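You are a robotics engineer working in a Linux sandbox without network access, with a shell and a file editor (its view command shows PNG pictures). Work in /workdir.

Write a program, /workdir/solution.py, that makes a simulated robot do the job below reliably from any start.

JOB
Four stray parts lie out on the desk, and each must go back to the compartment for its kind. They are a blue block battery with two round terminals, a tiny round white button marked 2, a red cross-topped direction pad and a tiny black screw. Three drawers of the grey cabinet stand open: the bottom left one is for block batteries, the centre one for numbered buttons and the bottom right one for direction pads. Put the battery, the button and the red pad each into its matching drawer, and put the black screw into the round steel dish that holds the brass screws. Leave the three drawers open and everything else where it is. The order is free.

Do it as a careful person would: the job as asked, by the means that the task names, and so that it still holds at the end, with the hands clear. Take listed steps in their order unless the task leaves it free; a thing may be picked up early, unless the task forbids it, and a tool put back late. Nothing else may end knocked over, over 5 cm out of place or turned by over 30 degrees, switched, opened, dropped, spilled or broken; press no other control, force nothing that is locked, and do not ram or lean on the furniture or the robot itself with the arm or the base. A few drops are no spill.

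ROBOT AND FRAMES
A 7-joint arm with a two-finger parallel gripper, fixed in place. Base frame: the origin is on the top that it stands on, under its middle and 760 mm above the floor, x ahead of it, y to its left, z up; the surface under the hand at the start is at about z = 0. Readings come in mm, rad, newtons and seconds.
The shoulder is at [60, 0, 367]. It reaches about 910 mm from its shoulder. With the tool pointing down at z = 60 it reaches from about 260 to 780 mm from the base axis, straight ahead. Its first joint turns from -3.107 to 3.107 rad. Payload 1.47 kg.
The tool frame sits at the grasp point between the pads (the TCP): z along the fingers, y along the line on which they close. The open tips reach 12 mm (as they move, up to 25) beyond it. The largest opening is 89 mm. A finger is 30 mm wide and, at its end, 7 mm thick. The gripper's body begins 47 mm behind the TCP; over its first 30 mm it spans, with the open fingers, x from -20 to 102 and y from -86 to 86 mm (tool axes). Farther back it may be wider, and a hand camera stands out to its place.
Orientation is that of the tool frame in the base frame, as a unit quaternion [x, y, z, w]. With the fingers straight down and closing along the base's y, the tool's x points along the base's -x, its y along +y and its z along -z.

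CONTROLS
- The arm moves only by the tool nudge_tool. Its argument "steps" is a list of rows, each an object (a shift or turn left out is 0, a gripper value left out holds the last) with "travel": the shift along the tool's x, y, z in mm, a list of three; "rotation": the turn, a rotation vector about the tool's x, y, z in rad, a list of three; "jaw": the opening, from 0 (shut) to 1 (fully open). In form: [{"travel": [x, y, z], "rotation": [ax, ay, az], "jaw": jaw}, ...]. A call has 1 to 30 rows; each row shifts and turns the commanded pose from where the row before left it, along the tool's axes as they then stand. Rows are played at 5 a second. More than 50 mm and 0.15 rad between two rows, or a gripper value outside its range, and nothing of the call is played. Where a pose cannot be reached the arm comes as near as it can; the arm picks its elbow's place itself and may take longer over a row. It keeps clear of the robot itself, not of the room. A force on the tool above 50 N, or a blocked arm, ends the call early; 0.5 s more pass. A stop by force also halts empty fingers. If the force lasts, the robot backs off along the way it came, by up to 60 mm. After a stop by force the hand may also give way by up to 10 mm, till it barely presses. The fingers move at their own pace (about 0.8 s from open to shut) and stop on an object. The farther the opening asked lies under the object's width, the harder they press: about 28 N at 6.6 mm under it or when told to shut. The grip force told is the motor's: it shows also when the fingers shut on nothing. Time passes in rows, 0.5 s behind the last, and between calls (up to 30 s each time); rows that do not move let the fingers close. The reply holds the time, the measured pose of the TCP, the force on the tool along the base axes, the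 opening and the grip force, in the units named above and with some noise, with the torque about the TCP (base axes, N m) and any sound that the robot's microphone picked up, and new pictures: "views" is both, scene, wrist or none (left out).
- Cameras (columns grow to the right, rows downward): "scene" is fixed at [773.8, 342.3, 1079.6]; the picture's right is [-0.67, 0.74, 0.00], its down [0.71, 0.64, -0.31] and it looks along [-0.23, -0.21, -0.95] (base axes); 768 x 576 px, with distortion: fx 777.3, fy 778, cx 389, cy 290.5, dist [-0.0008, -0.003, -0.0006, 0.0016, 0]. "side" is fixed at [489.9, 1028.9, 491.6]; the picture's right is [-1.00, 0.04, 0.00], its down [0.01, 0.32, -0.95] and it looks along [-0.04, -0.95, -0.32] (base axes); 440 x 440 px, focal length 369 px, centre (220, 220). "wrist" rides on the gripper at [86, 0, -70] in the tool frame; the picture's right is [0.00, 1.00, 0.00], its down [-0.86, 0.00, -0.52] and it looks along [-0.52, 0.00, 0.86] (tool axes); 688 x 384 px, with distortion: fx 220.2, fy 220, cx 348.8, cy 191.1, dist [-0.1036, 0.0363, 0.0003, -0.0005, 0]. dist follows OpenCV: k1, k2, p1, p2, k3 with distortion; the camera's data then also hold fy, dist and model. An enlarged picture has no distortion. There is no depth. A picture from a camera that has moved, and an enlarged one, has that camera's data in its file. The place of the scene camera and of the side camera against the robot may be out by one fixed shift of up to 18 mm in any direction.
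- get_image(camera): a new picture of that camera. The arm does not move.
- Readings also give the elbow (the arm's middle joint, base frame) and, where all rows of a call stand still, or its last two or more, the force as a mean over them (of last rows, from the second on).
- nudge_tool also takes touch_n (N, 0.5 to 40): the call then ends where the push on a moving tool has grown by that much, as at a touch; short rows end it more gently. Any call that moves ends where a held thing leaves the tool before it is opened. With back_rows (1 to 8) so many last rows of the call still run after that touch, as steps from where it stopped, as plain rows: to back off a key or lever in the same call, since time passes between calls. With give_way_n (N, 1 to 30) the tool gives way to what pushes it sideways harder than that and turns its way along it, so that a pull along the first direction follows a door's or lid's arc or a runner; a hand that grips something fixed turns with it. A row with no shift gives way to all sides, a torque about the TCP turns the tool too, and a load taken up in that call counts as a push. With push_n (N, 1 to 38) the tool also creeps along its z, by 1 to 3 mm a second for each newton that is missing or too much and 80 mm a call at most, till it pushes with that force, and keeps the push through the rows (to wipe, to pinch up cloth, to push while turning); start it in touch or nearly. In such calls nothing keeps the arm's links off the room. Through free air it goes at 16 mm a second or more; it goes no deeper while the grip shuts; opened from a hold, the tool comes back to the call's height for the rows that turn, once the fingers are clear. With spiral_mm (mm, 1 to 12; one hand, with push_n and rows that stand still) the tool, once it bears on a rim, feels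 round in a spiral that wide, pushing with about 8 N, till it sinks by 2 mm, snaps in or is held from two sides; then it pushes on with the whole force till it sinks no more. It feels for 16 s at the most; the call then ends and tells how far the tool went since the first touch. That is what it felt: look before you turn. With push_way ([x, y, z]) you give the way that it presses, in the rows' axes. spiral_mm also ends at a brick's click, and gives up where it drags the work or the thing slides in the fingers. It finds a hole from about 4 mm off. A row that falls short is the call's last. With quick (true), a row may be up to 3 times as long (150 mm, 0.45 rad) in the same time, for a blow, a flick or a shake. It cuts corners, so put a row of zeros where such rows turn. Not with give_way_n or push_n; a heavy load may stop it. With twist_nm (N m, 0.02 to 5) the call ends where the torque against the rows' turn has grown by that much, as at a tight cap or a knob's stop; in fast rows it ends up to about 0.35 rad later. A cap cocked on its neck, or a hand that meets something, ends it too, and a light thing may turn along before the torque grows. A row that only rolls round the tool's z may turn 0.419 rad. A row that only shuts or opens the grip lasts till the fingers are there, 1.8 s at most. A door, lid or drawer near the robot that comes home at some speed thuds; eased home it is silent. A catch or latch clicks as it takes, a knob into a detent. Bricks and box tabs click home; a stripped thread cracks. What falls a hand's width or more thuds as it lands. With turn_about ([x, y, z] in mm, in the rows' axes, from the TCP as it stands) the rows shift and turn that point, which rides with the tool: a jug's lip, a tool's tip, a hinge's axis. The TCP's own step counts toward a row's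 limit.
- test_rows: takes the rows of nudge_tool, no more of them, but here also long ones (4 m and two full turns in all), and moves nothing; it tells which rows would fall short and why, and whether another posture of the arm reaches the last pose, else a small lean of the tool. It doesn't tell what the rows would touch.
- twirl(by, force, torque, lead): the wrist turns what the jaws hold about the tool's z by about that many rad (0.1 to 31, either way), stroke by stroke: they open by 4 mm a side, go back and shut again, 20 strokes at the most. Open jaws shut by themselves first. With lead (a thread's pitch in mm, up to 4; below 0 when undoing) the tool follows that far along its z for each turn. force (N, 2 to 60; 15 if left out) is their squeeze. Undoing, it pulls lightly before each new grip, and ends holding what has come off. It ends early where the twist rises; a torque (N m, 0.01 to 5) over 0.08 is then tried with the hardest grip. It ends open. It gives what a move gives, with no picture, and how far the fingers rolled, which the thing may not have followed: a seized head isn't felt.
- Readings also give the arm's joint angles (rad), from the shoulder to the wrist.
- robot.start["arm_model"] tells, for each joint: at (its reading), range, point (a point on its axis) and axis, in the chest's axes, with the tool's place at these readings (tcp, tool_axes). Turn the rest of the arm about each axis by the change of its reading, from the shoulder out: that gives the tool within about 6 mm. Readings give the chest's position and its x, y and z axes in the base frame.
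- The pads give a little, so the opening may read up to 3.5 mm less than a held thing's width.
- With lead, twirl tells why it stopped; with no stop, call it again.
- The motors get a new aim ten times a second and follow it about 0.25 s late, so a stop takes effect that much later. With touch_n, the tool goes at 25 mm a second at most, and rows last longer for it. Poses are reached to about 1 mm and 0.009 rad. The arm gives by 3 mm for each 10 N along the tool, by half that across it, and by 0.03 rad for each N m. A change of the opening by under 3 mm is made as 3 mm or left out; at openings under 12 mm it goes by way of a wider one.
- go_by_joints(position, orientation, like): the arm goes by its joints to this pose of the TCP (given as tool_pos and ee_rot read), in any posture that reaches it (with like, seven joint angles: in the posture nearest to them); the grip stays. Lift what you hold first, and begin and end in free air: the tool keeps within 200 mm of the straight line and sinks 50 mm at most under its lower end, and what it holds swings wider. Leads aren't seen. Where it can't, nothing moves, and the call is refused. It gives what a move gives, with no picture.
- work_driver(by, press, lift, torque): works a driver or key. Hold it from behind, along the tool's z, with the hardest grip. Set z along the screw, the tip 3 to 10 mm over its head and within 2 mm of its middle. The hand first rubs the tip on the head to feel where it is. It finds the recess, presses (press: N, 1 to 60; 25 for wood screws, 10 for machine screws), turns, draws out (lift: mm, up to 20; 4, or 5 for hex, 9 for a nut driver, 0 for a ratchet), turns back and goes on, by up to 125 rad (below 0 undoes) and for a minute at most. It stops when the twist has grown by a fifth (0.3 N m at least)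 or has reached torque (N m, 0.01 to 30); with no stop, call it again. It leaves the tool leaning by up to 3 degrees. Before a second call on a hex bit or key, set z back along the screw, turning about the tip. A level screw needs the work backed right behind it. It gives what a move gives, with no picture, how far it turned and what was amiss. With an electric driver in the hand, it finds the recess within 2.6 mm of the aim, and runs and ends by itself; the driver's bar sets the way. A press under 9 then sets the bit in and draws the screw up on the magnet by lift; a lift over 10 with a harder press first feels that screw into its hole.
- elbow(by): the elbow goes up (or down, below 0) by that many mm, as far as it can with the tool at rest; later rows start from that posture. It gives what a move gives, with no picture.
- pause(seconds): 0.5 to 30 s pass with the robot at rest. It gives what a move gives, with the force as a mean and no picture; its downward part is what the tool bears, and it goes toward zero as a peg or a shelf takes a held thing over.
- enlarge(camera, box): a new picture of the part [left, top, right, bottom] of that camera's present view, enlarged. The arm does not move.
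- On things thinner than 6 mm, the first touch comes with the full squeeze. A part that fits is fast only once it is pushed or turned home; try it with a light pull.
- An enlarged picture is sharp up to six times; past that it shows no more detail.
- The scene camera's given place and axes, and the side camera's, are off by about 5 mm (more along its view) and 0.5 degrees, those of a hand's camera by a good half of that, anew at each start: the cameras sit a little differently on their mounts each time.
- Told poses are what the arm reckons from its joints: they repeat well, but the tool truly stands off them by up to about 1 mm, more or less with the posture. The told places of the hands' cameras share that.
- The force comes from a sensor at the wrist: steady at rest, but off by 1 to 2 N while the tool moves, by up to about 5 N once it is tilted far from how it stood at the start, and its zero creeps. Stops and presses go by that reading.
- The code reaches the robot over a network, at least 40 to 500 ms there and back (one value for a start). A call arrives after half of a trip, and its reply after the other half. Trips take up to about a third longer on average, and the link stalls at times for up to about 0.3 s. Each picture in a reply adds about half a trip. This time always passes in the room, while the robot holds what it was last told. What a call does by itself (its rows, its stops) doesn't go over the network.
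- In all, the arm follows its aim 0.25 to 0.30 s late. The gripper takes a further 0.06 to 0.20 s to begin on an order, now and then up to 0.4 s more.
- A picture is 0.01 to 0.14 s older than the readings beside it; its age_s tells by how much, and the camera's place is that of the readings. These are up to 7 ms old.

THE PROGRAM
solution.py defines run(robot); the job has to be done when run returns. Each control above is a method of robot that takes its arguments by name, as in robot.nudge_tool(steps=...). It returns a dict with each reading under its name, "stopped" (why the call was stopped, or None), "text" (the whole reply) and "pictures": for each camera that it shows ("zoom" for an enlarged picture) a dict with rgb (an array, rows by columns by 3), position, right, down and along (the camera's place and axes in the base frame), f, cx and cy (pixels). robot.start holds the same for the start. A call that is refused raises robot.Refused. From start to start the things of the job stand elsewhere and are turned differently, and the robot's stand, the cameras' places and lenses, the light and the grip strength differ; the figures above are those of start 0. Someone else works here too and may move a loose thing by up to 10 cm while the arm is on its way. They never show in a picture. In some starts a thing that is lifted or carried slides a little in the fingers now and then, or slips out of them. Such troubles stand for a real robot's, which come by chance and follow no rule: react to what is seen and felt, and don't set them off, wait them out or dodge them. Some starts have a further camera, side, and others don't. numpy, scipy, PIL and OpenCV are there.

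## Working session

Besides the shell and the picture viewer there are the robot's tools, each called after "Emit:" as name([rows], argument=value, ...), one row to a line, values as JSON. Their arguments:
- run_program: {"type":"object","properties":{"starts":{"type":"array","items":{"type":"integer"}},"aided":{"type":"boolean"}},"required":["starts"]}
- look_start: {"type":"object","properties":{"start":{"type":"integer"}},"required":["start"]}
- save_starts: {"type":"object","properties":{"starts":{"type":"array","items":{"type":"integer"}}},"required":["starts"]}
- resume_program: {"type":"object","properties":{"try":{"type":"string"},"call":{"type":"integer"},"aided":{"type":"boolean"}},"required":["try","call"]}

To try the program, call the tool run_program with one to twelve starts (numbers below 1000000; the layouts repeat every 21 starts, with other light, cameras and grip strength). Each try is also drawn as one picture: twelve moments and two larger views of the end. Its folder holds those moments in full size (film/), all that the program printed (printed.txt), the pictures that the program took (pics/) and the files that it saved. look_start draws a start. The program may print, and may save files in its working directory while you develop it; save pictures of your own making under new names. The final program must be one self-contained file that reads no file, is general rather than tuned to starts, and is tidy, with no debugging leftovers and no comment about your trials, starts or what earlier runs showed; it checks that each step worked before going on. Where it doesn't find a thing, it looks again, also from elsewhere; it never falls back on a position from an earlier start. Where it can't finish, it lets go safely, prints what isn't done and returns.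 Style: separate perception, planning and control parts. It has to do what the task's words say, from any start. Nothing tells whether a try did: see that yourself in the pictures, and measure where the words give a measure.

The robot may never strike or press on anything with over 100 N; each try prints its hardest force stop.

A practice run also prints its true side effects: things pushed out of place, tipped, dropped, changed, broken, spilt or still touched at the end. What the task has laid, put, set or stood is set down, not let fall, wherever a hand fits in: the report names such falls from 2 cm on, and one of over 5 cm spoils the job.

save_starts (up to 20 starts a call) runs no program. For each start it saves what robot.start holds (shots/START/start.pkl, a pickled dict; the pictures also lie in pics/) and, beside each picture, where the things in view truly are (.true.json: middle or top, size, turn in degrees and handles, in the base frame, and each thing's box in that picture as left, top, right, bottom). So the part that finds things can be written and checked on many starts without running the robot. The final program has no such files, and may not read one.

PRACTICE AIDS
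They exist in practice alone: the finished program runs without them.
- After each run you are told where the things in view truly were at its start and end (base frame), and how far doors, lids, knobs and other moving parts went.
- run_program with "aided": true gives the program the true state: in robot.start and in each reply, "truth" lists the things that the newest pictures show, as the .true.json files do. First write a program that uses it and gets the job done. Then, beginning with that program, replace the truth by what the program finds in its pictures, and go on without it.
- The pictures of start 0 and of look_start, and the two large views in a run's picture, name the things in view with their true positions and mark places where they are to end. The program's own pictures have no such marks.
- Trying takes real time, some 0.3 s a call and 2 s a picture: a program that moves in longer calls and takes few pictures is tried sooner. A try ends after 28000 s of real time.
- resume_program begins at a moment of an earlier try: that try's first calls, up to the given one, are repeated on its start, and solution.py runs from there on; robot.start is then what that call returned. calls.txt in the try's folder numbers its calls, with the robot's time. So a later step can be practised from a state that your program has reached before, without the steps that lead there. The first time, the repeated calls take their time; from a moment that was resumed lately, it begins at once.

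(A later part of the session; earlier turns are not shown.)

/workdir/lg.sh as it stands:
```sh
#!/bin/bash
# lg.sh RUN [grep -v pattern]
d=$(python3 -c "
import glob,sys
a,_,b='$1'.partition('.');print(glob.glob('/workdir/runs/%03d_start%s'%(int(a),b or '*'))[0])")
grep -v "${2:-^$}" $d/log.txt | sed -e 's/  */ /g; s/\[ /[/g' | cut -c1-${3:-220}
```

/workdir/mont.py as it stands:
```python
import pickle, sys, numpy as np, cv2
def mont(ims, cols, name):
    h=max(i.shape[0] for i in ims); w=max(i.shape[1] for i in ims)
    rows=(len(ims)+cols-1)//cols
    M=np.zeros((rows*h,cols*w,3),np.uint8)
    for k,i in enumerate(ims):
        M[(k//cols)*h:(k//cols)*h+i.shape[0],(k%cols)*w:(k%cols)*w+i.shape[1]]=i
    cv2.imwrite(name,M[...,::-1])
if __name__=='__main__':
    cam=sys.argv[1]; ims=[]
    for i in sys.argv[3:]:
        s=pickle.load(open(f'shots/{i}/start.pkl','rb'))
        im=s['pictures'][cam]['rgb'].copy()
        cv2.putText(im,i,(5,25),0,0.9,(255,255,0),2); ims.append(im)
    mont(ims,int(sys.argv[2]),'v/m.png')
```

```bash
cd /workdir && cat src/b_perception.py | head -c 29000
```

```text
# ======================================================================================================
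# Perception
# ======================================================================================================

class View:
    """A picture with its camera. For the hand's camera, `tool` is the TCP, its axes and the opening."""

    def __init__(self, picture, tool=None, mount_error=np.zeros(3)):
        self.rgb = picture["rgb"]
        self.axes = np.array([picture["right"], picture["down"], picture["along"]], float).T
        self.told_position = np.array(picture["position"], float)
        self.focal = np.array([picture["f"], picture.get("fy") or picture["f"]], float)
        self.centre = np.array([picture["cx"], picture["cy"]], float)
        self.distortion = picture.get("dist")
        self.tool = tool
        self.mount_error = mount_error

    @property
    def position(self):
        return self.told_position + (0.0 if self.tool is None else self.tool[1] @ self.mount_error)

    @property
    def size(self):
        return np.array(self.rgb.shape[1::-1])

    def project(self, points):
        """Pixels of points; those behind or far beside the camera come out far outside the picture."""
        local = (np.asarray(points, float) - self.position) @ self.axes
        flat = local[..., :2] / np.maximum(local[..., 2:], 1e-3)
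        square = np.minimum((flat ** 2).sum(-1, keepdims=True), 9.0)
        if self.distortion is not None:
            flat = flat * (1 + self.distortion[0] * square + self.distortion[1] * square ** 2)
        return np.where(local[..., 2:] > 1.0, np.clip(flat * self.focal + self.centre, -1e4, 1e4), -1e4)

    def on_level(self, pixels, height):
        """Where the rays of pixels of an undistorted picture meet a level plane."""
        rays = self.rays(pixels)
        return self.position + rays * (height - self.position[2]) / np.minimum(rays[..., 2:], -1e-3)

    def mm_per_pixel(self, points):
        return (np.asarray(points) - self.position) @ self.axes[:, 2] / self.focal[0]

    def sample(self, image, points, border=0.0):
        """Values of an image of this view at a grid of points."""
        pixels = self.project(points).astype(np.float32)
        return cv2.remap(image, pixels[..., 0], pixels[..., 1], cv2.INTER_LINEAR, borderValue=(border,) * 3)

    def logs(self, blur=0.8, white=1.0, black=10):
        """Logarithms of the three colours, whose differences depend little on the amount of light."""
        return np.log(cv2.GaussianBlur((self.rgb / white).astype(np.float32), (0, 0), blur) + black)

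    def rays(self, pixels):
        """Directions through pixels of an undistorted picture, scaled to unit depth."""
        flat = (np.asarray(pixels, float) - self.centre) / self.focal
        return np.concatenate([flat, np.ones_like(flat[..., :1])], axis=-1) @ self.axes.T

    def outline(self, corner_sets):
        """Mask of the pixels that convex bodies cover."""
        mask = np.zeros(self.rgb.shape[:2], np.uint8)
        for corners in corner_sets:
            ahead = corners[(corners - self.position) @ self.axes[:, 2] > 5]
            if len(ahead) >= 3:
                cv2.fillConvexPoly(mask, cv2.convexHull((self.project(ahead) * 8).astype(np.int32)), 1, shift=3)
        return mask > 0

    def hand_mask(self):
        if self.tool is None:
            return np.zeros(self.rgb.shape[:2], bool)
        tcp, axes, opening = self.tool
        boxes = hand_boxes(opening)[:13] + np.array([[-2.0], [2.0]])
        return self.outline(box_corners(boxes) @ axes.T + tcp)

    def sees(self, points, cabinet=None, hollow=None):
        """Which points lie in the picture and are hidden neither by the hand nor by the cabinet."""
        pixels = self.project(points).round().astype(int)
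        seen = ((pixels >= 2) & (pixels < self.size - 2)).all(-1)
        pixels = np.clip(pixels, 0, self.size - 1)
        seen &= ~self.hand_mask()[pixels[..., 1], pixels[..., 0]]
        if cabinet is not None:
            seen &= ~sight_blocked(cabinet.to_local(self.position), cabinet.to_local(points),
                                   cabinet.boxes(hollow) + np.array([[0.8], [-0.8]]))
        return seen


def sight_blocked(eyes, points, boxes):
    """Whether the lines from eyes to points pass through any of the axis-aligned boxes."""
    inverse = 1 / np.where(np.abs(points - eyes) < 1e-6, 1e-6, points - eyes)
    blocked = np.zeros(inverse.shape[:-1], bool)
    for low, high in boxes:
        first, second = (low - eyes) * inverse, (high - eyes) * inverse
        enter, leave = np.minimum(first, second).max(-1), np.maximum(first, second).min(-1)
        blocked |= (enter < leave) & (enter < 1) & (leave > 0)
    return blocked


class Raster:
    """A square grid on a level plane; rows run along y and columns along x."""

    def __init__(self, centre, half_width, cell):
        self.cell = cell
        self.count = int(2 * half_width / cell) + 1
        self.corner = np.asarray(centre, float)[:2] - half_width

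    def points(self, height):
        x, y = np.meshgrid(*(start + self.cell * np.arange(self.count) for start in self.corner))
        return np.stack([x, y, np.full_like(x, height)], axis=-1)

    def index(self, points):
        cells = np.clip(((points[..., :2] - self.corner) / self.cell + 0.5).astype(int), 0, self.count - 1)
        return cells[..., 1], cells[..., 0]


def disc(radius):
    size = 2 * max(int(round(radius)), 0) + 1
    return cv2.getStructuringElement(cv2.MORPH_ELLIPSE, (size, size))


def morph(mask, operation, radius):
    return cv2.morphologyEx(mask.astype(np.uint8), operation, disc(radius)) > 0


def local_background(logs, pixels):
    """Median of a log image over windows about `pixels` wide."""
    shrink = max(pixels / 31, 1.0)
    small = cv2.resize(logs, None, fx=1 / shrink, fy=1 / shrink, interpolation=cv2.INTER_AREA)
    coded = np.clip((small - 2.2) * 72 + 0.5, 0, 255).astype(np.uint8)
    median = cv2.medianBlur(coded, int(pixels / shrink) | 1).astype(np.float32) / 72 + 2.2
    return cv2.resize(median, logs.shape[1::-1], interpolation=cv2.INTER_LINEAR)


def sample_lines(lines, spacing):
    """Points along line segments, with their directions."""
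    points, directions = [], []
    for start, end in np.array(lines, float):
        count = max(int(np.linalg.norm(end - start) / spacing), 3)
        points.append(np.linspace(start, end, count))
        directions.append(np.tile(unit(end - start), (count, 1)))
    return np.concatenate(points), np.concatenate(directions)


def fit_edges(views, model, start, spread, reaches, visible):
    """Move a model's edges onto the edges of pictures.

    model(view, parameters) gives points on its edges and their directions, visible(view, points,
    parameters) tells which of them to use, and `reaches` are the distances searched in successive
    rounds. Returns the parameters and the share of the visible points that found an edge.
    """
    start = np.array(start, float)
    parameters, images = start, [view.logs() for view in views]
    for reach in reaches:
        matches, tried = [], 0
        for view, image in zip(views, images):
            points, directions = model(view, parameters)
            used = np.flatnonzero(visible(view, points, parameters))
            pixels, scale = view.project(points[used]), view.mm_per_pixel(points[used])
            normals = unit(view.project(points[used] + directions[used]) - pixels)[:, ::-1] * [-1, 1]
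            offsets = np.linspace(-1, 1, 41) * np.maximum(reach / scale, 2.0)[:, None]
            sides = [pixels[:, None] + (offsets + side)[..., None] * normals[:, None] for side in (-0.8, 0.8)]
            before, after = ([map_coordinates(image[..., c], [s[..., 1], s[..., 0]], order=1, mode="nearest")
                              for c in range(3)] for s in sides)
            step = np.linalg.norm(np.array(after) - before, axis=0)
            best = (step * np.exp(-0.7 * np.linspace(-1, 1, 41) ** 2)).argmax(1)
            rows = np.arange(len(used))
            found = (step[rows, best] > 0.08) & (best > 1) & (best < 39)
            targets = pixels + offsets[rows, best, None] * normals
            matches.append((view, used[found], targets[found], normals[found] * scale[found, None]))
            tried += len(used)

        def misses(values):
            return np.concatenate([((view.project(model(view, values)[0][used]) - targets) * normals).sum(1)
                                   for view, used, targets, normals in matches])

        parameters = least_squares(lambda values: np.r_[misses(values), (values - start) / spread], parameters,
                                   loss="cauchy", f_scale=reach / 4, x_scale=spread).x
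    return parameters, (np.abs(misses(parameters)) < 0.5 * reaches[-1]).sum() / max(tried, 30)


def measure_mount_error(views):
    """Offset of the hand's camera from its told place, in tool axes, from the outline of the fingers."""
    def model(view, error):
        tcp, axes, opening = view.tool
        half, tip, lines = opening / 2, fingertip(opening), []
        for side in (-1, 1):
            lines += [[(x, side * (half + y), tip + z) for x, y, z in line] for line in FINGER_OUTLINE]
        points, directions = sample_lines(lines, 1.5)
        return (points - error + view.mount_error) @ axes.T + tcp, directions @ axes.T

    def visible(view, points, _):
        return ((view.project(points) > 8) & (view.project(points) < view.size - 8)).all(-1)

    def darkness(error):
        """Contrast between a fringe just outside the outline and one just inside it."""
        total = 0.0
        for view, image in zip(views, images):
            points, directions = model(view, error)
            pixels = view.project(points)
            normals = unit(view.project(points + directions) - pixels)[:, ::-1] * [-1, 1]
            normals *= np.repeat([-1, 1], len(points) // 2)[:, None] * 0.8 / view.mm_per_pixel(points)[:, None]
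            outer, inner = (map_coordinates(image, (pixels + side * normals).T[::-1], order=1, mode="nearest")
                            for side in (1, -1))
            total += np.clip(outer - inner, -0.6, 0.6).sum()
        return total

    images = [view.logs(2.0).mean(-1) for view in views]
    coarse = max((np.array(error) for error in product(np.arange(-6, 6.1, 1.5), repeat=3)), key=darkness)
    return fit_edges(views, model, coarse, np.full(3, 3.0), (1.5, 1.0, 0.7), visible)


def guess_cabinet(views, around=np.zeros(3), half_width=1000.0, cell=4.0, yaws=np.radians(np.arange(0, 360, 3))):
    """The cabinet pose that best explains the yellow drawer labels, and how many labels support it."""
    raster, probe = Raster(around, half_width, cell), Cabinet(np.zeros(3), 0.0)
    rows = []
    for row in range(3):
        grid, evidence = raster.points(LABEL_HEIGHT + row * ROW_PITCH), 0.0
        for view in views:
            red, green, blue = np.moveaxis(view.logs(), -1, 0)
            yellow = view.sample(green - blue - np.abs(red - green), grid)
            yellow = cv2.GaussianBlur(yellow, (0, 0), 4.0 / cell)
            yellow = cv2.morphologyEx(yellow, cv2.MORPH_TOPHAT, np.ones((int(70 / cell),) * 2, np.uint8))
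            evidence = np.maximum(evidence, np.tanh(np.maximum(yellow - 0.03, 0) / 0.12))
        rows.append(evidence)
    best = (-np.inf, None)
    for yaw in yaws:
        score = 0.0
        for drawer in product((-1, 0, 1), (0, 1, 2)):
            for aside, weight in ((-17, 0.5), (17, 0.5), (-48, -0.4), (48, -0.4)):
                shift = yaw_matrix(yaw)[:2, :2] @ [probe.front(drawer), drawer[0] * DRAWER_PITCH + aside]
                score = score + weight * np.roll(rows[drawer[1]], -np.round(shift / cell).astype(int), (1, 0))
        origins = raster.points(0.0)
        score[origins @ heading(yaw) > -150] = -np.inf
        peak = np.unravel_index(score.argmax(), score.shape)
        best = max(best, (score[peak], Cabinet(origins[peak], yaw)), key=lambda item: item[0])
    return best[1], best[0]


def drawer_lines(cabinet, drawer, depth=100.0):
    """The edges of an open drawer: its front's foot and sides, its rim back to a depth, and its handle's lip."""
    y, z, front = drawer[0] * DRAWER_PITCH, drawer[1] * ROW_PITCH, cabinet.front(drawer)
    foot, rim, lip = z + DRAWER_BOTTOM, z + DRAWER_RIM, front + HANDLE_DEPTH
    lines = [[(front, y - 45, foot), (front, y + 45, foot)], [(front - 2, y - 45, rim), (front - 2, y + 45, rim)],
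             [(lip, y - 28, z + HANDLE_HEIGHT), (lip, y + 28, z + HANDLE_HEIGHT)]]
    for side in (-1, 1):
        edge, wall = y + side * DRAWER_HALF, y + side * (DRAWER_HALF - 1)
        lines.append([(front - 2, edge, foot + 5), (front - 2, edge, rim - 5)])
        lines.append([(max(front - depth, CABINET_FRONT + 2), wall, rim), (front - 7, wall, rim)])
    return lines


def fit_cabinet(views, guess, reaches=(6.0, 4.0, 2.5, 2.0)):
    """Refine a cabinet pose on the edges of its open drawers; also gives the share of edges found.

    What error is left in the place and the aim of the hand's camera is fitted along with it.
    """
    points, directions = sample_lines(sum((drawer_lines(guess, d) for d in DRAWER_OF.values()), []), 5.0)

    def posed(values):
        return replace(guess, origin=np.r_[values[:2], 0.0], yaw=values[2])

    def model(view, values):
        shift, turn = values[3:].reshape(2, 3) @ view.tool[1].T
        edges = posed(values).to_base(points) - shift
        return edges - np.cross(turn, edges - view.position), directions @ posed(values).axes.T

    def visible(view, _, values):
        return view.sees(posed(values).to_base(points), posed(values))

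    start, spread = np.r_[guess.origin[:2], guess.yaw, np.zeros(6)], np.r_[10, 10, 0.06, [0.3] * 3, [0.001] * 3]
    values, share = fit_edges(views, model, start, spread, reaches, visible)
    return posed(values), share


def measure_push(view, cabinet, drawer):
    """From a view from above, how far a drawer is slid in: where its front's outline lies best on the edges."""
    logs, pushes, scores = view.logs(1.0), np.arange(-6.0, 121.0), []
    lip = HANDLE_DEPTH, HANDLE_HEIGHT
    lines = [[(x, -half, z), (x, half, z)] for (x, z), half in
             ((lip, HANDLE_HALF), ((0, DRAWER_RIM), DRAWER_HALF - 4), ((-DRAWER_WALL, DRAWER_FLOOR), DRAWER_HALF - 8))]
    lines += [[(8, y, HANDLE_HEIGHT), (HANDLE_DEPTH, y, HANDLE_HEIGHT)] for y in (-HANDLE_HALF, HANDLE_HALF)]
    outline, directions = sample_lines(lines, 2.0)
    for push in pushes:
        moved = cabinet.with_push(drawer, push)
        points = moved.to_base(outline + (moved.front(drawer), drawer[0] * DRAWER_PITCH, drawer[1] * ROW_PITCH))
        across = 1.5 * unit(np.cross(directions @ moved.axes.T, points - view.position))
        before, after = view.sample(logs, np.array([points - across, points + across]))
        steps = np.tanh(np.linalg.norm(after - before, axis=1) / 0.25)[view.sees(points + 5 * UP, moved, drawer)]
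        scores.append(steps.sum() / max(len(steps), 0.7 * len(points)))
    return float(pushes[np.argmax(scores)])


def measure_white(view, cabinet):
    """The colour of the light, from the grey fronts of the open drawers."""
    spots = cabinet.to_base([(DRAWER_FRONT, column * DRAWER_PITCH + y, row * ROW_PITCH + z)
                             for column, row in DRAWER_OF.values() for y in range(-44, 45, 4) for z in (60, 64, 68)])
    colours = view.sample(view.rgb, spots[None])[0][view.sees(spots, cabinet)] + 1.0
    return np.median(colours / colours[:, 1:2], axis=0)


def warmth_and_hue(view, white):
    """For each pixel, how far its colour lies from blue towards orange, and from yellow towards red."""
    red, green, blue = np.moveaxis(view.logs(1.2, white, 3), -1, 0)
    return red - blue, red - 2 * green + blue


def wood_mask(view, white, least_warmth=0.18):
    """Pixels with the desk's hue, be they shaded or paled by a sheen."""
    warmth, hue = warmth_and_hue(view, white)
    light = view.logs(1.2).mean(-1)
    return (warmth > least_warmth) & (warmth < 0.95) & (hue > -0.1) & (hue < 0.15) & (light > np.median(light) - 1.3)


def is_blue(logs):
    return (logs[..., 2] - logs[..., 0] > 0.42) & (logs[..., 2] - logs[..., 1] > 0.28)


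def part_mask(view, logs, kind, scale):
    """Pixels with the colour of a kind of part; `scale` is mm per pixel."""
    red, green, blue = np.moveaxis(logs, -1, 0)
    if kind == "battery":
        mask = morph(is_blue(logs), cv2.MORPH_OPEN, 0.5 / scale)
    elif kind == "pad":
        mask = red - green > 0.62
    else:
        contrast = logs - local_background(logs, (45 if kind == "button" else 22) / scale)
        if kind == "button":
            mask = (contrast[..., 2] - contrast[..., 0] > 0.14) & (contrast[..., 2] > 0.03) & (red - blue < 0.3)
        else:
            mask = contrast.mean(-1) < np.interp(scale, (0.3, 1.0), (-0.7, -0.35))
    gap = {"battery": 4.0, "pad": 0.0, "button": 1.5, "screw": 0.7}[kind]
    return morph(mask, cv2.MORPH_CLOSE, gap / scale) & ~view.hand_mask()


def blobs(mask, smallest, largest):
    """Connected regions of a mask within a range of pixel counts, as (pixels, mask of the region)."""
    count, labels, stats, _ = cv2.connectedComponentsWithStats(mask.astype(np.uint8))
    for label in range(1, count):
        if smallest <= stats[label, cv2.CC_STAT_AREA] <= largest:
            region = labels == label
            yield np.argwhere(region)[:, ::-1], region


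def likeness(measured, low, high):
    """1 within a range, falling off outside of it."""
    return float(np.exp(-(np.log(max(measured, 1e-3) / np.clip(measured, low, high)) / 0.25) ** 2))


def surroundings(view, region, scale):
    """The pixels from 3 to 7 mm around a region."""
    return morph(region, cv2.MORPH_DILATE, 7 / scale) & ~morph(region, cv2.MORPH_DILATE, 3 / scale) & ~view.hand_mask()


def measure_small_part(view, kind, pixels, region, logs, is_wood):
    """A button, pad or screw; the quality tells how well size and shade fit, and whether it lies free."""
    size = PART_SIZE[kind]
    spots = view.on_level(pixels, size[2] / 2)
    centre, scale = spots.mean(0), float(view.mm_per_pixel(spots.mean(0)))
    variances, directions = np.linalg.eigh(np.cov(spots[:, :2].T) + np.eye(2) * scale ** 2 / 12)
    width, length = np.sqrt(16 * variances)
    widths, lengths = {"button": ((9, 14), (9, 19)), "pad": ((19, 28), (22, 33)),
                       "screw": ((2.2, 4.5 + scale), (6.5 - 2 * scale, 10 + scale))}[kind]
    ring = surroundings(view, region, scale)
    quality = likeness(width, *widths) * likeness(length, *lengths) * ring.any()
    if quality > 0.1:
        quality *= np.interp(is_wood[ring].mean(), (0.4, 0.9) if kind == "button" else (0.15, 0.6), (0, 1))
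        if kind == "button":
            quality *= np.interp(abs(np.percentile(logs[region] @ (1, 0, -1), 30)), (0.15, 0.3), (1, 0))
        elif kind == "screw":
            dark, middle, bright = np.percentile(logs[ring].mean(-1), (10, 50, 90))
            blackness = (middle - np.percentile(logs[region].mean(-1), 15)) / np.interp(scale, (0.3, 1.0), (1.6, 0.7))
            quality *= np.interp(blackness, (0.55, 1.0), (0, 1)) * np.interp(bright - dark, (0.15, 0.5), (1, 0.65))
    return Part(kind, centre, np.arctan2(directions[1, 1], directions[0, 1]), size, float(quality))


def measure_battery(view, pixels, region, logs, cabinet):
    """Fit the block, standing or lying, to a blue region; the quality is how well the outlines agree.

    Faces seen at a slant may mirror their surroundings, so it counts for little if they are not blue.
    """
    spot = view.on_level(pixels.mean(0), 22.0)
    scale = float(view.mm_per_pixel(spot))
    step = max(int(0.5 / scale), 1)
    low = np.maximum(pixels.min(0) - int(25 / scale), 0)
    high = np.minimum(pixels.max(0) + int(25 / scale), view.size)
    rows, columns = np.mgrid[low[1]:high[1]:step, low[0]:high[0]:step]
    in_front = view.position + view.rays(np.stack([columns, rows], axis=-1)) * (scale * view.focal[0] - 25)
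    visible = region[rows, columns] | view.sees(in_front, cabinet)

    def filled(outline):
        hull = cv2.convexHull(((outline - low) / step * 16).astype(np.int32))
        return (cv2.fillConvexPoly(np.zeros(rows.shape, np.uint8), hull, 1, shift=4) > 0) & visible

    def block(values, size):
        return Part("battery", np.r_[values[:2], size[2] / 2], values[2] / 15, size)

    def mismatch(values, size):
        part = block(values, size)
        corners, facing = view.project(part.corners()), unit(view.position - part.centre) @ yaw_matrix(part.yaw)
        whole, plain = filled(corners), filled(corners[(CORNER_SIGNS * facing > 0.4).any(1)])
        return ((blob & ~whole).sum() + 0.25 * (whole & ~blob).sum() + 0.75 * (plain & ~blob).sum()) / blob.sum()

    blob, fits = filled(pixels), []
    length, width, height = PART_SIZE["battery"]
    rests = {(length, width, height): 0.0, (height, length, width): 0.06, (height, width, length): 0.08}
    for size, doubt in rests.items():
        x, y, _ = view.on_level(np.argwhere(blob).mean(0)[::-1] * step + low, size[2] / 2)
        starts = sorted((np.array([x, y, 15 * yaw]) for yaw in np.arange(0, np.pi, np.pi / 12)),
                        key=lambda values: mismatch(values, size))
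        for start in starts[:3]:
            options = {"initial_simplex": start + 2.5 * np.eye(4, 3), "xatol": 0.2, "fatol": 0.003}
            fit = minimize(mismatch, start, (size,), method="Nelder-Mead", options=options)
            fits.append((fit.fun + doubt, block(fit.x, size)))
    error, part = min(fits, key=lambda fit: fit[0])
    blue_share = is_blue(logs[rows, columns][blob]).mean()
    blue_around = ((logs[..., 2] - logs[..., 0])[surroundings(view, region, scale)] > 0.45).mean()
    part.quality = float(np.interp(error, (0.12, 0.45), (1, 0)) * np.interp(blue_share, (0.5, 0.64), (0, 1))
                         * np.interp(blue_around, (0.25, 0.5), (1, 0)))
    return part


def find_parts(view, kind, white, cabinet, near=None):
    """Things on the desk that may be a part of this kind, the likeliest first."""
    aim = view.on_level(view.size / 2, 0.0) if near is None else near
    scale = float(view.mm_per_pixel(aim))
    smallest, largest = {"battery": (200, 3000), "button": (35, 330), "pad": (200, 1000), "screw": (4, 70)}[kind]
    logs = view.logs(max(0.7, 0.5 / scale), white, 3) if kind == "battery" else view.logs(max(0.6, 0.25 / scale), white)
    is_wood, parts = wood_mask(view, white, 0.11), []
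    for pixels, region in blobs(part_mask(view, logs, kind, scale), smallest / scale ** 2, largest / scale ** 2):
        spot = view.on_level(pixels.mean(0), PART_SIZE[kind][2] / 2)
        cut_off = (pixels.min(0) < 1).any() or (pixels.max(0) > view.size - 2).any()
        if cut_off or np.linalg.norm(spot[:2]) > 1000 or not view.sees(spot, cabinet):
            continue
        if kind == "battery":
            parts.append(measure_battery(view, pixels, region, logs, cabinet))
        else:
            parts.append(measure_small_part(view, kind, pixels, region, logs, is_wood))
    return sorted((part for part in parts if part.quality > 0.25), key=lambda part: -part.quality)


def circle_evidence(view, cabinet, raster, height, radius, tolerance):
    """For each cell of a level, how much of a circle around it the picture's edges follow."""
    grid = raster.points(height)
    seen = view.sees(grid, cabinet) & ~sight_blocked(view.position, grid, STAND + np.array([[-2.0], [2.0]]))
    seen = morph(seen, cv2.MORPH_ERODE, 2).astype(np.float32)
    scale = max(view.mm_per_pixel(grid.mean((0, 1))), 0.2)
    along_y, along_x = np.gradient(view.sample(view.logs(0.6 * raster.cell / scale).mean(-1), grid), raster.cell)
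    strength, direction = seen * np.tanh(np.hypot(along_x, along_y) / 0.04), np.arctan2(along_y, along_x)
    y, x = raster.cell * np.mgrid[-55:56, -55:56]
    ring = np.exp(-((np.hypot(x, y) - radius) / tolerance) ** 2)
    radial = sum(cv2.filter2D(strength * wave(2 * direction), -1, ring * wave(2 * np.arctan2(y, x)))
                 for wave in (np.cos, np.sin))
    return radial / np.maximum(cv2.filter2D(seen, -1, ring), 0.65 * ring.sum())


def find_dishes(view, cabinet, near, half_width):
    """Places around `near` where edges run in a circle of the dish's size, as (quality, centre of the rim)."""
    raster = Raster(near, half_width, max(half_width / 250, 1.0))
    score = circle_evidence(view, cabinet, raster, DISH_RIM, DISH_RADIUS - 1.5, 3.0)
    peaks = (score > 0.42) & (score == cv2.dilate(score, disc(25 / raster.cell)))
    return sorted(zip(score[peaks], raster.points(DISH_RIM)[peaks]), key=lambda sighting: -sighting[0])


def measure_dish(view, cabinet, near, leeway):
    """From close by, where both the rim and the edge of the dish's floor fit best, as (quality, centre of the rim)."""
    raster = Raster(near, DISH_RADIUS + leeway + 8, 1.0)
    score = sum(circle_evidence(view, cabinet, raster, height, radius, 1.2)
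                for height, radius in ((DISH_RIM, DISH_RADIUS), (DISH_FLOOR, DISH_FLOOR_RADIUS))) / 2
    centres = raster.points(DISH_RIM)
    allowed = np.linalg.norm((centres - near)[..., :2], axis=-1) <= leeway
    return score[allowed].max(), centres[allowed][score[allowed].argmax()]


def brass_area(view, white, rim_centre):
    """How many square mm of a dish's floor have the colour of brass."""
    grid = Raster(rim_centre, 28.0, 0.5).points(DISH_FLOOR)
    warmth, hue = (view.sample(image, grid) for image in warmth_and_hue(view, white))
    return ((warmth > np.median(warmth) + 0.25) & (hue < 0.1)).sum() * 0.25


def floor_things(view, raster, height, usable):
    """Mask of what lies on a plain floor: whatever differs from its surroundings in light or colour."""
    logs = view.sample(view.logs(1.0), raster.points(height), border=3.0)
    _, nearest = cv2.distanceTransformWithLabels((~usable).astype(np.uint8), cv2.DIST_L2, 3,
                                                 labelType=cv2.DIST_LABEL_PIXEL)
    filled = logs[usable][nearest - 1] if usable.any() else logs
    contrast = filled - local_background(filled, 45 / raster.cell)
    tint = np.diff(filled, axis=-1)
    coloured = np.linalg.norm(tint - np.median(tint[usable], axis=0), axis=-1) > 0.25
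    things = ((np.abs(contrast.mean(-1)) > 0.2) | coloured) & usable
    return morph(morph(things, cv2.MORPH_CLOSE, 2 / raster.cell), cv2.MORPH_OPEN, 1 / raster.cell)


class Clutter:
    """Loose things, given as (top height, footprint mask) and kept as distances from the footprints."""

    def __init__(self, raster, layers):
        self.raster, self.layers = raster, []
        for top, mask in layers:
            outside, inside = (cv2.distanceTransform(side.astype(np.uint8), cv2.DIST_L2, 3) for side in (~mask, mask))
            self.layers.append((top, (np.clip(outside - inside, -200, 200) - 0.5) * raster.cell))

    def gap(self, points):
        cells = self.raster.index(points)
        return np.min([np.maximum(distance[cells], points[..., 2] - top) for top, distance in self.layers], axis=0)


class DeskMap:
    """The room that things on the desk may fill: whatever a picture shows bare desk through is empty."""
    LEVELS = (2.0, 14.0, 28.0, 50.0, 80.0, 100.0)

    def __init__(self, cabinet, white):
        self.raster, self.white = Raster(cabinet.to_base([260, 180, 0]), 640, 3.0), white
        x, y, _ = np.moveaxis(cabinet.to_local(self.raster.points(0.0)), -1, 0)
        at_cabinet = (x < DRAWER_FRONT + HANDLE_DEPTH + 4) & (np.abs(y) < CABINET_HALF + 4)
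        self.filled = [~at_cabinet for _ in self.LEVELS[1:]]

    def add(self, view):
        bare = morph(wood_mask(view, self.white) & ~view.hand_mask(), cv2.MORPH_OPEN, 2).astype(np.float32)
        for height, filled in zip(self.LEVELS, self.filled):
            filled &= view.sample(bare, self.raster.points(height)) < 0.9

    def forget(self, part):
        """Clear the room of a part that has been taken away."""
        distance = np.linalg.norm(self.raster.points(0.0)[..., :2] - part.centre[:2], axis=-1)
        for filled in self.filled:
            filled &= distance > part.radius + 3

    def clutter(self, parts=(), without=()):
        """The map as obstacles, with known parts added and with discs, as (centre, radius), left out."""
        grid, layers = self.raster.points(0.0), []

        def around(centre, radius):
            return np.linalg.norm(grid[..., :2] - centre[:2], axis=-1) < radius

        support = ~np.any([np.zeros(grid.shape[:2], bool)] + [around(*spot) for spot in without], axis=0)
        for top, filled in zip(self.LEVELS[1:], self.filled):
            layers.append((top, morph(filled & support, cv2.MORPH_OPEN, 1)))
            support = morph(layers[-1][1], cv2.MORPH_DILATE, 1)
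        layers += [(part.size[2] + 4, around(part.centre, part.radius + 1)) for part in parts]
        return Clutter(s
```

```bash
cd /workdir && cat src/b_perception.py | tail -c +29001; ./lg.sh 21.37 '^    #' | sed -n '/pad: put/,$p' | cut -c1-260 | head -90
```

```text
elf.raster, layers)


@dataclass
class Snapshot:
    """The floor of a drawer or of the dish as it looked from `stance`, in a picture framing `frame`."""
    stance: np.ndarray
    frame: np.ndarray
    floor: np.ndarray
    picture: np.ndarray


@dataclass
class Place:
    """A level floor to set a part down on, within `half` of its centre, and what already lies there."""
    name: str
    centre: np.ndarray
    yaw: float
    half: np.ndarray
    contents: Clutter
    snapshot: Snapshot = None
    drawer: tuple = None

    def spot(self, local):
        return np.c_[local, np.zeros(len(local))] @ yaw_matrix(self.yaw).T + self.centre


def drawer_place(view, cabinet, kind, stance, frame):
    """What lies in a drawer is taken to be as tall as the kind of part that it is for."""
    drawer = DRAWER_OF[kind]
    low, high = cabinet.inside(drawer)
    centre, half = cabinet.to_base(np.r_[(low + high)[:2] / 2, low[2]]), (high - low)[:2] / 2
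    raster = Raster(centre, 150, 0.75)
    grid = raster.points(centre[2])
    floor = (np.abs((grid - centre) @ cabinet.axes)[..., :2] < half - 4).all(-1)
    floor[floor] = view.sees(grid[floor], cabinet, drawer)
    floor = morph(floor, cv2.MORPH_ERODE, 3)
    things = floor_things(view, raster, centre[2], floor)
    contents = Clutter(raster, [(centre[2] + PART_SIZE[kind][2] + (4 if kind == "battery" else 0), things)])
    snapshot = Snapshot(stance, frame, floor, view.sample(view.logs(1.0), grid))
    return Place("drawer", centre, cabinet.yaw, half - 10, contents, snapshot, drawer)


def dish_place(view, rim_centre, stance, frame):
    centre = np.r_[rim_centre[:2], DISH_FLOOR]
    raster = Raster(centre, 120, 0.5)
    grid = raster.points(DISH_FLOOR)
    radius = np.linalg.norm(grid - centre, axis=-1)
    screws = floor_things(view, raster, DISH_FLOOR, radius < DISH_FLOOR_RADIUS - 6)
    wall = (radius > DISH_FLOOR_RADIUS - 4) & (radius < DISH_RADIUS + 1)
    contents = Clutter(raster, [(DISH_FLOOR + 3, screws), (DISH_RIM, wall)])
    snapshot = Snapshot(stance, frame, radius < DISH_FLOOR_RADIUS, view.sample(view.logs(1.0), grid))
    return Place("dish", centre, 0.0, np.full(2, 18.0), contents, snapshot)


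def open_place(clutter, cabinet):
    """A bare stretch of the desk before the cabinet."""
    local = np.array(list(product(range(190, 281, 10), range(-120, 161, 10), [0.0])))
    spots = cabinet.to_base(local)
    elbow_room = np.minimum(clutter.gap(spots), 70.0) - 0.1 * np.linalg.norm(local - [210, 0, 0], axis=1)
    return Place("desk", spots[elbow_room.argmax()], cabinet.yaw, np.full(2, 10.0), clutter)


def newcomer_area(place, view, kind):
    """Area of the largest patch of a place's floor that has come to look like a kind of part; shadows do not."""
    raster, floor = place.contents.raster, place.snapshot.floor

    def resemblance(logs):
        red, green, blue = np.moveaxis(logs, -1, 0)
        if kind in ("battery", "pad"):
            tint = blue - red if kind == "battery" else red - green
            return tint - np.median(tint[floor])
        operation = cv2.MORPH_TOPHAT if kind == "button" else cv2.MORPH_BLACKHAT
        return cv2.morphologyEx(green, operation, disc(0.9 * PART_SIZE[kind][1] / raster.cell))

    before = cv2.dilate(resemblance(place.snapshot.picture), disc(1.0 / raster.cell))
    now = resemblance(view.sample(view.logs(1.0), raster.points(place.centre[2])))
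    changed = morph((now - before > 0.2) & floor, cv2.MORPH_CLOSE, 1.5 / raster.cell)
    return max((len(pixels) for pixels, _ in blobs(changed, 1, np.inf)), default=0) * raster.cell ** 2
PRINT pad: put away
LOOK 22 inspect_dish f 384 eye [329. 514. 248.] [28. 13. 5.]
 measure_dish [0.67, [114.1 -228.6 24. ]] 0.1s
 brass_area 45.25 0.0s
 test_rows 8 row 3, 4, 5, 6, 7, 8 (row 3: the arm would meet the robot's body; short by 24.0 mm and 0.14 rad; another posture of the arm reaches the last pose)
 test_rows 8 row 3, 4, 5, 6, 7, 8 (row 3: the arm would meet the robot's body; short by 33.0 mm and 0.175 rad; another posture of the arm reaches the last pose)
 test_rows 10 row 5, 6, 7, 8, 9, 10 (row 5: the arm would meet the robot's body; short by 160.0 mm and 0.925 rad; another posture of the arm reaches the last pose)
 straighten None 6.5s
LOOK 23 inspect f 759 eye [132. 308. 213.] [103. -1. -5.]
 find_parts [Part(screw [341.7 -34.2] yaw 49 h 4 q 1.00)] 0.0s
 straighten None 0.6s
 plan_transfer [Rel(b19 o0 w 4 gtilt 0 gcost 30 at [357. 528. 28.] [-268. 0. -18.] drop 12 h 7 sink 3 cost 40), Route([[264, -63, 390], [123, 311, 157], [123, 311, 145], [129, 321, 90]]), Route([[129, 321, 25], [141, 321
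LOOK 24 look_again f 1085 eye [72. 248. 167.] [49. 0. -0.]
 find_parts [Part(screw [342.6 -33. ] yaw 49 h 4 q 1.00)] 0.0s
 look_again Part(screw [342.6 -33. ] yaw 49 h 4 q 1.00) 0.1s
LOOK 25 dish_in_place f 553 eye [347. 643. 146.] [-87. 0. -18.]
 measure_dish [0.63, [114.6 -232.1 24. ]] 0.1s
 straighten None 0.6s
PRINT screw: no clear way leads there
 straighten None 0.7s
 test_rows 8 row 3, 4, 5, 6, 7, 8 (row 3: the arm would meet the robot's body; short by 21.0 mm and 0.209 rad; another posture of the arm reaches the last pose)
 test_rows 10 row 4, 5, 6, 7, 8, 9, 10 (row 4: the arm would meet the robot's body; short by 48.0 mm and 0.401 rad; another posture of the arm reaches the last pose)
 test_rows 9 row 4, 5, 6, 7, 8, 9 (row 4: the arm would meet the robot's body; short by 21.0 mm and 0.209 rad; another posture of the arm reaches the last pose)
 test_rows 8 row 3, 4, 5, 6, 7, 8 (row 3: the arm would meet the robot's body; short by 27.0 mm and 0.244 rad; another posture of the arm reaches the last pose)
 test_rows 9 row 4, 5, 6, 7, 8, 9 (row 4: the arm would meet the robot's body; short by 18.0 mm and 0.157 rad; another posture of the arm reaches the last pose)
 test_rows 9 row 4, 5, 6, 7, 8, 9 (row 4: the arm would meet the robot's body; short by 27.0 mm and 0.244 rad; another posture of the arm reaches the last pose)
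 test_rows 8 row 3, 4, 5, 6, 7, 8 (row 3: the arm would meet the robot's body; short by 13.0 mm and 0.122 rad; another posture of the arm reaches the last pose)
 test_rows 8 row 4, 5, 6, 7, 8 (row 4: the arm would meet the robot's body; short by 51.0 mm and 0.489 rad; another posture of the arm reaches the last pose)
LOOK 26 inspect_dish f 412 eye [329. 542. 247.] [-162. -11. 13.]
 measure_dish [0.75, [113.6 -232.1 24. ]] 0.1s
 brass_area 65.00 0.0s
LOOK 27 look_over f 380 eye [360. 548. 342.] [-165. -8. 23.]
 find_dishes [[0.70, [113.6 -231.9 24. ]]] 0.4s
LOOK 28 look_over f 446 eye [417. 501. 370.] [-189. -17. 16.]
 find_dishes [[0.60, [114.9 -230.5 24. ]]] 0.4s
LOOK 29 look_over f 340 eye [157. 436. 347.] [-114. -0. 21.]
 find_parts [Part(screw [68.9 -118.6] yaw 126 h 4 q 0.28)] 0.3s
 find_dishes [[0.46, [136.9 -216.3 24. ]]] 0.4s
LOOK 30 inspect f 689 eye [396. 434. 240.] [-221. -28. 5.]
LOOK 31 inspect f 343 eye [396. 434. 240.] [-221. -28. 5.]
LOOK 32 look_over f 336 eye [321. 109. 335.] [-32. -25. 20.]
 find_parts [Part(screw [131.7 233.3] yaw 133 h 4 q 0.43)] 0.1s
LOOK 33 inspect f 649 eye [330. 44. 208.] [-31. -12. -0.]
LOOK 34 inspect f 300 eye [330. 44. 208.] [-31. -12. -0.]
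 find_parts [Part(screw [8.6 269.4] yaw 1 h 4 q 0.64), Part(screw [137.2 204.4] yaw 114 h 4 q 0.54), Part(screw [8.9 286.5] yaw 175 h 4 q 0.41)] 0.1s
LOOK 35 inspect f 762 eye [456. 9. 218.] [-10. -6. -3.]
 find_parts [Part(screw [7.1 270.6] yaw 1 h 4 q 0.54)] 0.1s
 plan_transfer None 0.1s
PRINT screw: it cannot be carried straight from where it lies
LOOK 36 inspect f 779 eye [452. 9. 217.] [-8. -1. -4.]
 find_parts [Part(screw [7.3 270.5] yaw 0 h 4 q 0.49)] 0.1s
LOOK 37 inspect f 205 eye [452. 9. 217.] [-8. -1. -4.]
 find_parts [Part(screw [-57.8 280.7] yaw 91 h 4 q 0.31)] 0.1s
 test_rows 1 row 1 (row 1: the arm would meet the robot's body; short by 43.0 mm and 0.209 rad; no clear posture reaches the last pose from here; it does with the tool turned by [-0.244, -0.052, -0.087] rad about the bas
 test_rows 2 row 2 (row 2: the arm would meet the robot's body; short by 35.0 mm and 0.192 rad; no clear posture reaches the last pose from here; it does with the tool turned by [-0.244, -0.052, -0.087] rad about the bas
 test_rows 2 row 2 (row 2: the arm would meet the robot's body; short by 27.0 mm and 0.192 rad; no clear posture reaches the last pose from here; it does with the tool turned by [-0.244, -0.052, -0.087] rad about the bas
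 test_rows 1 row 1 (row 1: the arm would meet the robot's body; short by 52.0 mm and 0.297 rad; another posture of the arm reaches the last pose)
 test_rows 2 row 2 (row 2: the arm would meet the robot's body; short by 47.0 mm and 0.297 rad; another posture of the arm reaches the last pose)
 test_rows 2 row 2 (row 2: the arm would meet the robot's body; short by 30.0 mm and 0.244 rad; another posture of the arm reaches the last pose)
 test_rows 1 row 1 (row 1: the arm would meet the robot's body; short by 66.0 mm and 0.384 rad; another posture of the arm reaches the last pose)
 test_rows 2 row 2 (row 2: the arm would meet the robot's body; short by 61.0 mm and 0.384 rad; another posture of the arm reaches the last pose)
 test_rows 2 row 1, 2 (row 1: the arm would meet the robot's body; short by 28.0 mm and 0.0 rad; another posture of the arm reaches the last pose)
LOOK 38 look_over f 418 eye [476. 5. 341.] [187. 1. 18.]
 find_dishes [[0.44, [89.9 416.4 24. ]]] 0.4s
 straighten None 0.7s
LOOK 39 look_over f 433 eye [409. -62. 338.] [176. 0. 16.]
 find_parts [Part(screw [166.5 161.8] yaw 115 h 4 q 0.43)] 0.0s
LOOK 40 inspect f 674 eye [309. 121. 198.] [176. 24. -0.]
LOOK 41 inspect f 332 eye [309. 121. 198.] [176. 24. -0.]
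LOOK 42 look_over f 345 eye [333. 110. 348.] [-32. -22. 20.]
 find_parts [Part(screw [137. 232.4] yaw 122 h 4 q 0.39)] 0.1s
LOOK 43 inspect f 621 eye [321. 52. 207.] [-32. -12. -0.]
LOOK 44 inspect f 302 eye [321. 51. 207.] [-32. -12. -0.]
 find_parts [Part(screw [9. 269.] yaw 2 h 4 q 0.64), Part(screw [9.1 286.2] yaw 179 h 4 q 0.43), Part(screw [131.3 209.5] yaw 173 h 4 q 0.27)] 0.1s
 straighten None 0.7s
LOOK 45 inspect f 795 eye [453. 12. 213.] [-9. -4. -4.]
 find_parts [Part(screw [7.2 270.6] yaw 0 h 4 q 0.54)] 0.1s
 plan_transfer None 0.1s
LOOK 46 inspect_dish f 384 eye [325. 536. 254.] [-147. -20. 15.]
 measure_dish [0.74, [115.1 -231.6 24. ]] 0.1s
 brass_area 57.50 0.0s
 straighten None 1.6s
LOOK 47 inspect f 677 eye [469. 25. 213.] [202. 8. 1.]
 find_parts [Part(screw [6. 267.] yaw 180 h 4 q 0.59)] 0.1s
 plan_transfer None 0.1s
PRINT screw: it cannot be carried straight from where it lies
LOOK 48 inspect f 654 eye [470. 28. 204.] [207. 12. -3.]
 find_parts [Part(screw [6.4 267. ] yaw 0 h 4 q 0.58)] 0.1s
 plan_transfer None 0.1s
 test_rows 6 row 2, 3, 4, 5, 6 (row 2: the arm would meet the robot's body; short by 133.0 mm and 0.576 rad; another posture of the arm reaches the last pose)
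```

```bash
cd /workdir && python3 lib.py 21.37 22 26 34 35 && ./lg.sh 21.37 | sed -n '/LOOK 25 dish_in/,/no clear way/p' | cut -c1-220 | head -40; ls runs/021_start37*/
```

```text
LOOK 25 dish_in_place f 553 eye [347. 643. 146.] [-87. 0. -18.]
 measure_dish [0.63, [114.6 -232.1 24. ]] 0.1s
 #173 nudge 9 3.5 [356.9 535. 49.9] w 3.4 F [0. 0.1 0.3] q [0.7 -0.5 -2.3 2.7 -0.7 0.6 0.6] 
 #174 nudge 3 2.5 [355.9 535.3 47.5] w 3.4 F [0.3 0.4 0.4] q [0.8 -0.5 -2.3 2.7 -0.7 0.6 0.6] 
 #175 nudge 1 [355.9 535.2 47.5] w 12.9 F [0.3 0.3 0.2] q [0.8 -0.5 -2.3 2.7 -0.7 0.6 0.6] 
 #176 nudge 3 [357.4 535.5 49.4] w 12.9 F [0.4 0.2 0.2] q [0.7 -0.5 -2.3 2.7 -0.7 0.6 0.6] 
 #177 nudge 6 [356.7 535.2 100.1] w 12.9 F [0.1 0.4 0. ] q [0.4 -0.2 -1.9 2.7 -0.3 0.7 0.4] 
 #178 nudge 8 [355.9 560.2 176.8] w 12.9 F [0.4 0.3 0. ] q [-0.2 -0.3 -1.2 2.6 -0.3 1. 0.4] 
 #179 nudge 1 [355.8 560.2 176.6] w 88.9 F [0.3 0.1 -0.1] q [-0.2 -0.3 -1.2 2.6 -0.3 1. 0.4] 
 #181 nudge 18 [87.5 263. 283.6] w 88.9 F [0.3 0.2 0.1] q [0.1 -0.5 -0.2 2.6 0.1 1. 1.5] 
 #182 nudge 15 [291.3 0.9 389.7] w 88.9 F [0.3 -0.1 -0.1] q [0.4 -0.7 0.5 2.4 0.3 1.4 2.3] 
 #183 nudge 5 [263.4 -63. 389.7] w 88.9 F [-0.2 0.1 0. ] q [0.4 -0.4 0.7 2.2 0.3 1.3 2.4] 
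 #184 go_by 0 [263.6 -62.4 390.2] w 88.9 F [0.4 0.3 0.5] q [1.1 -0.3 0. 2.2 0. 1.3 -0. ] 
 straighten None 0.6s
PRINT screw: no clear way leads there
L.pkl
calls.txt
film
film.png
log.txt
pics
printed.txt
solution.py
```

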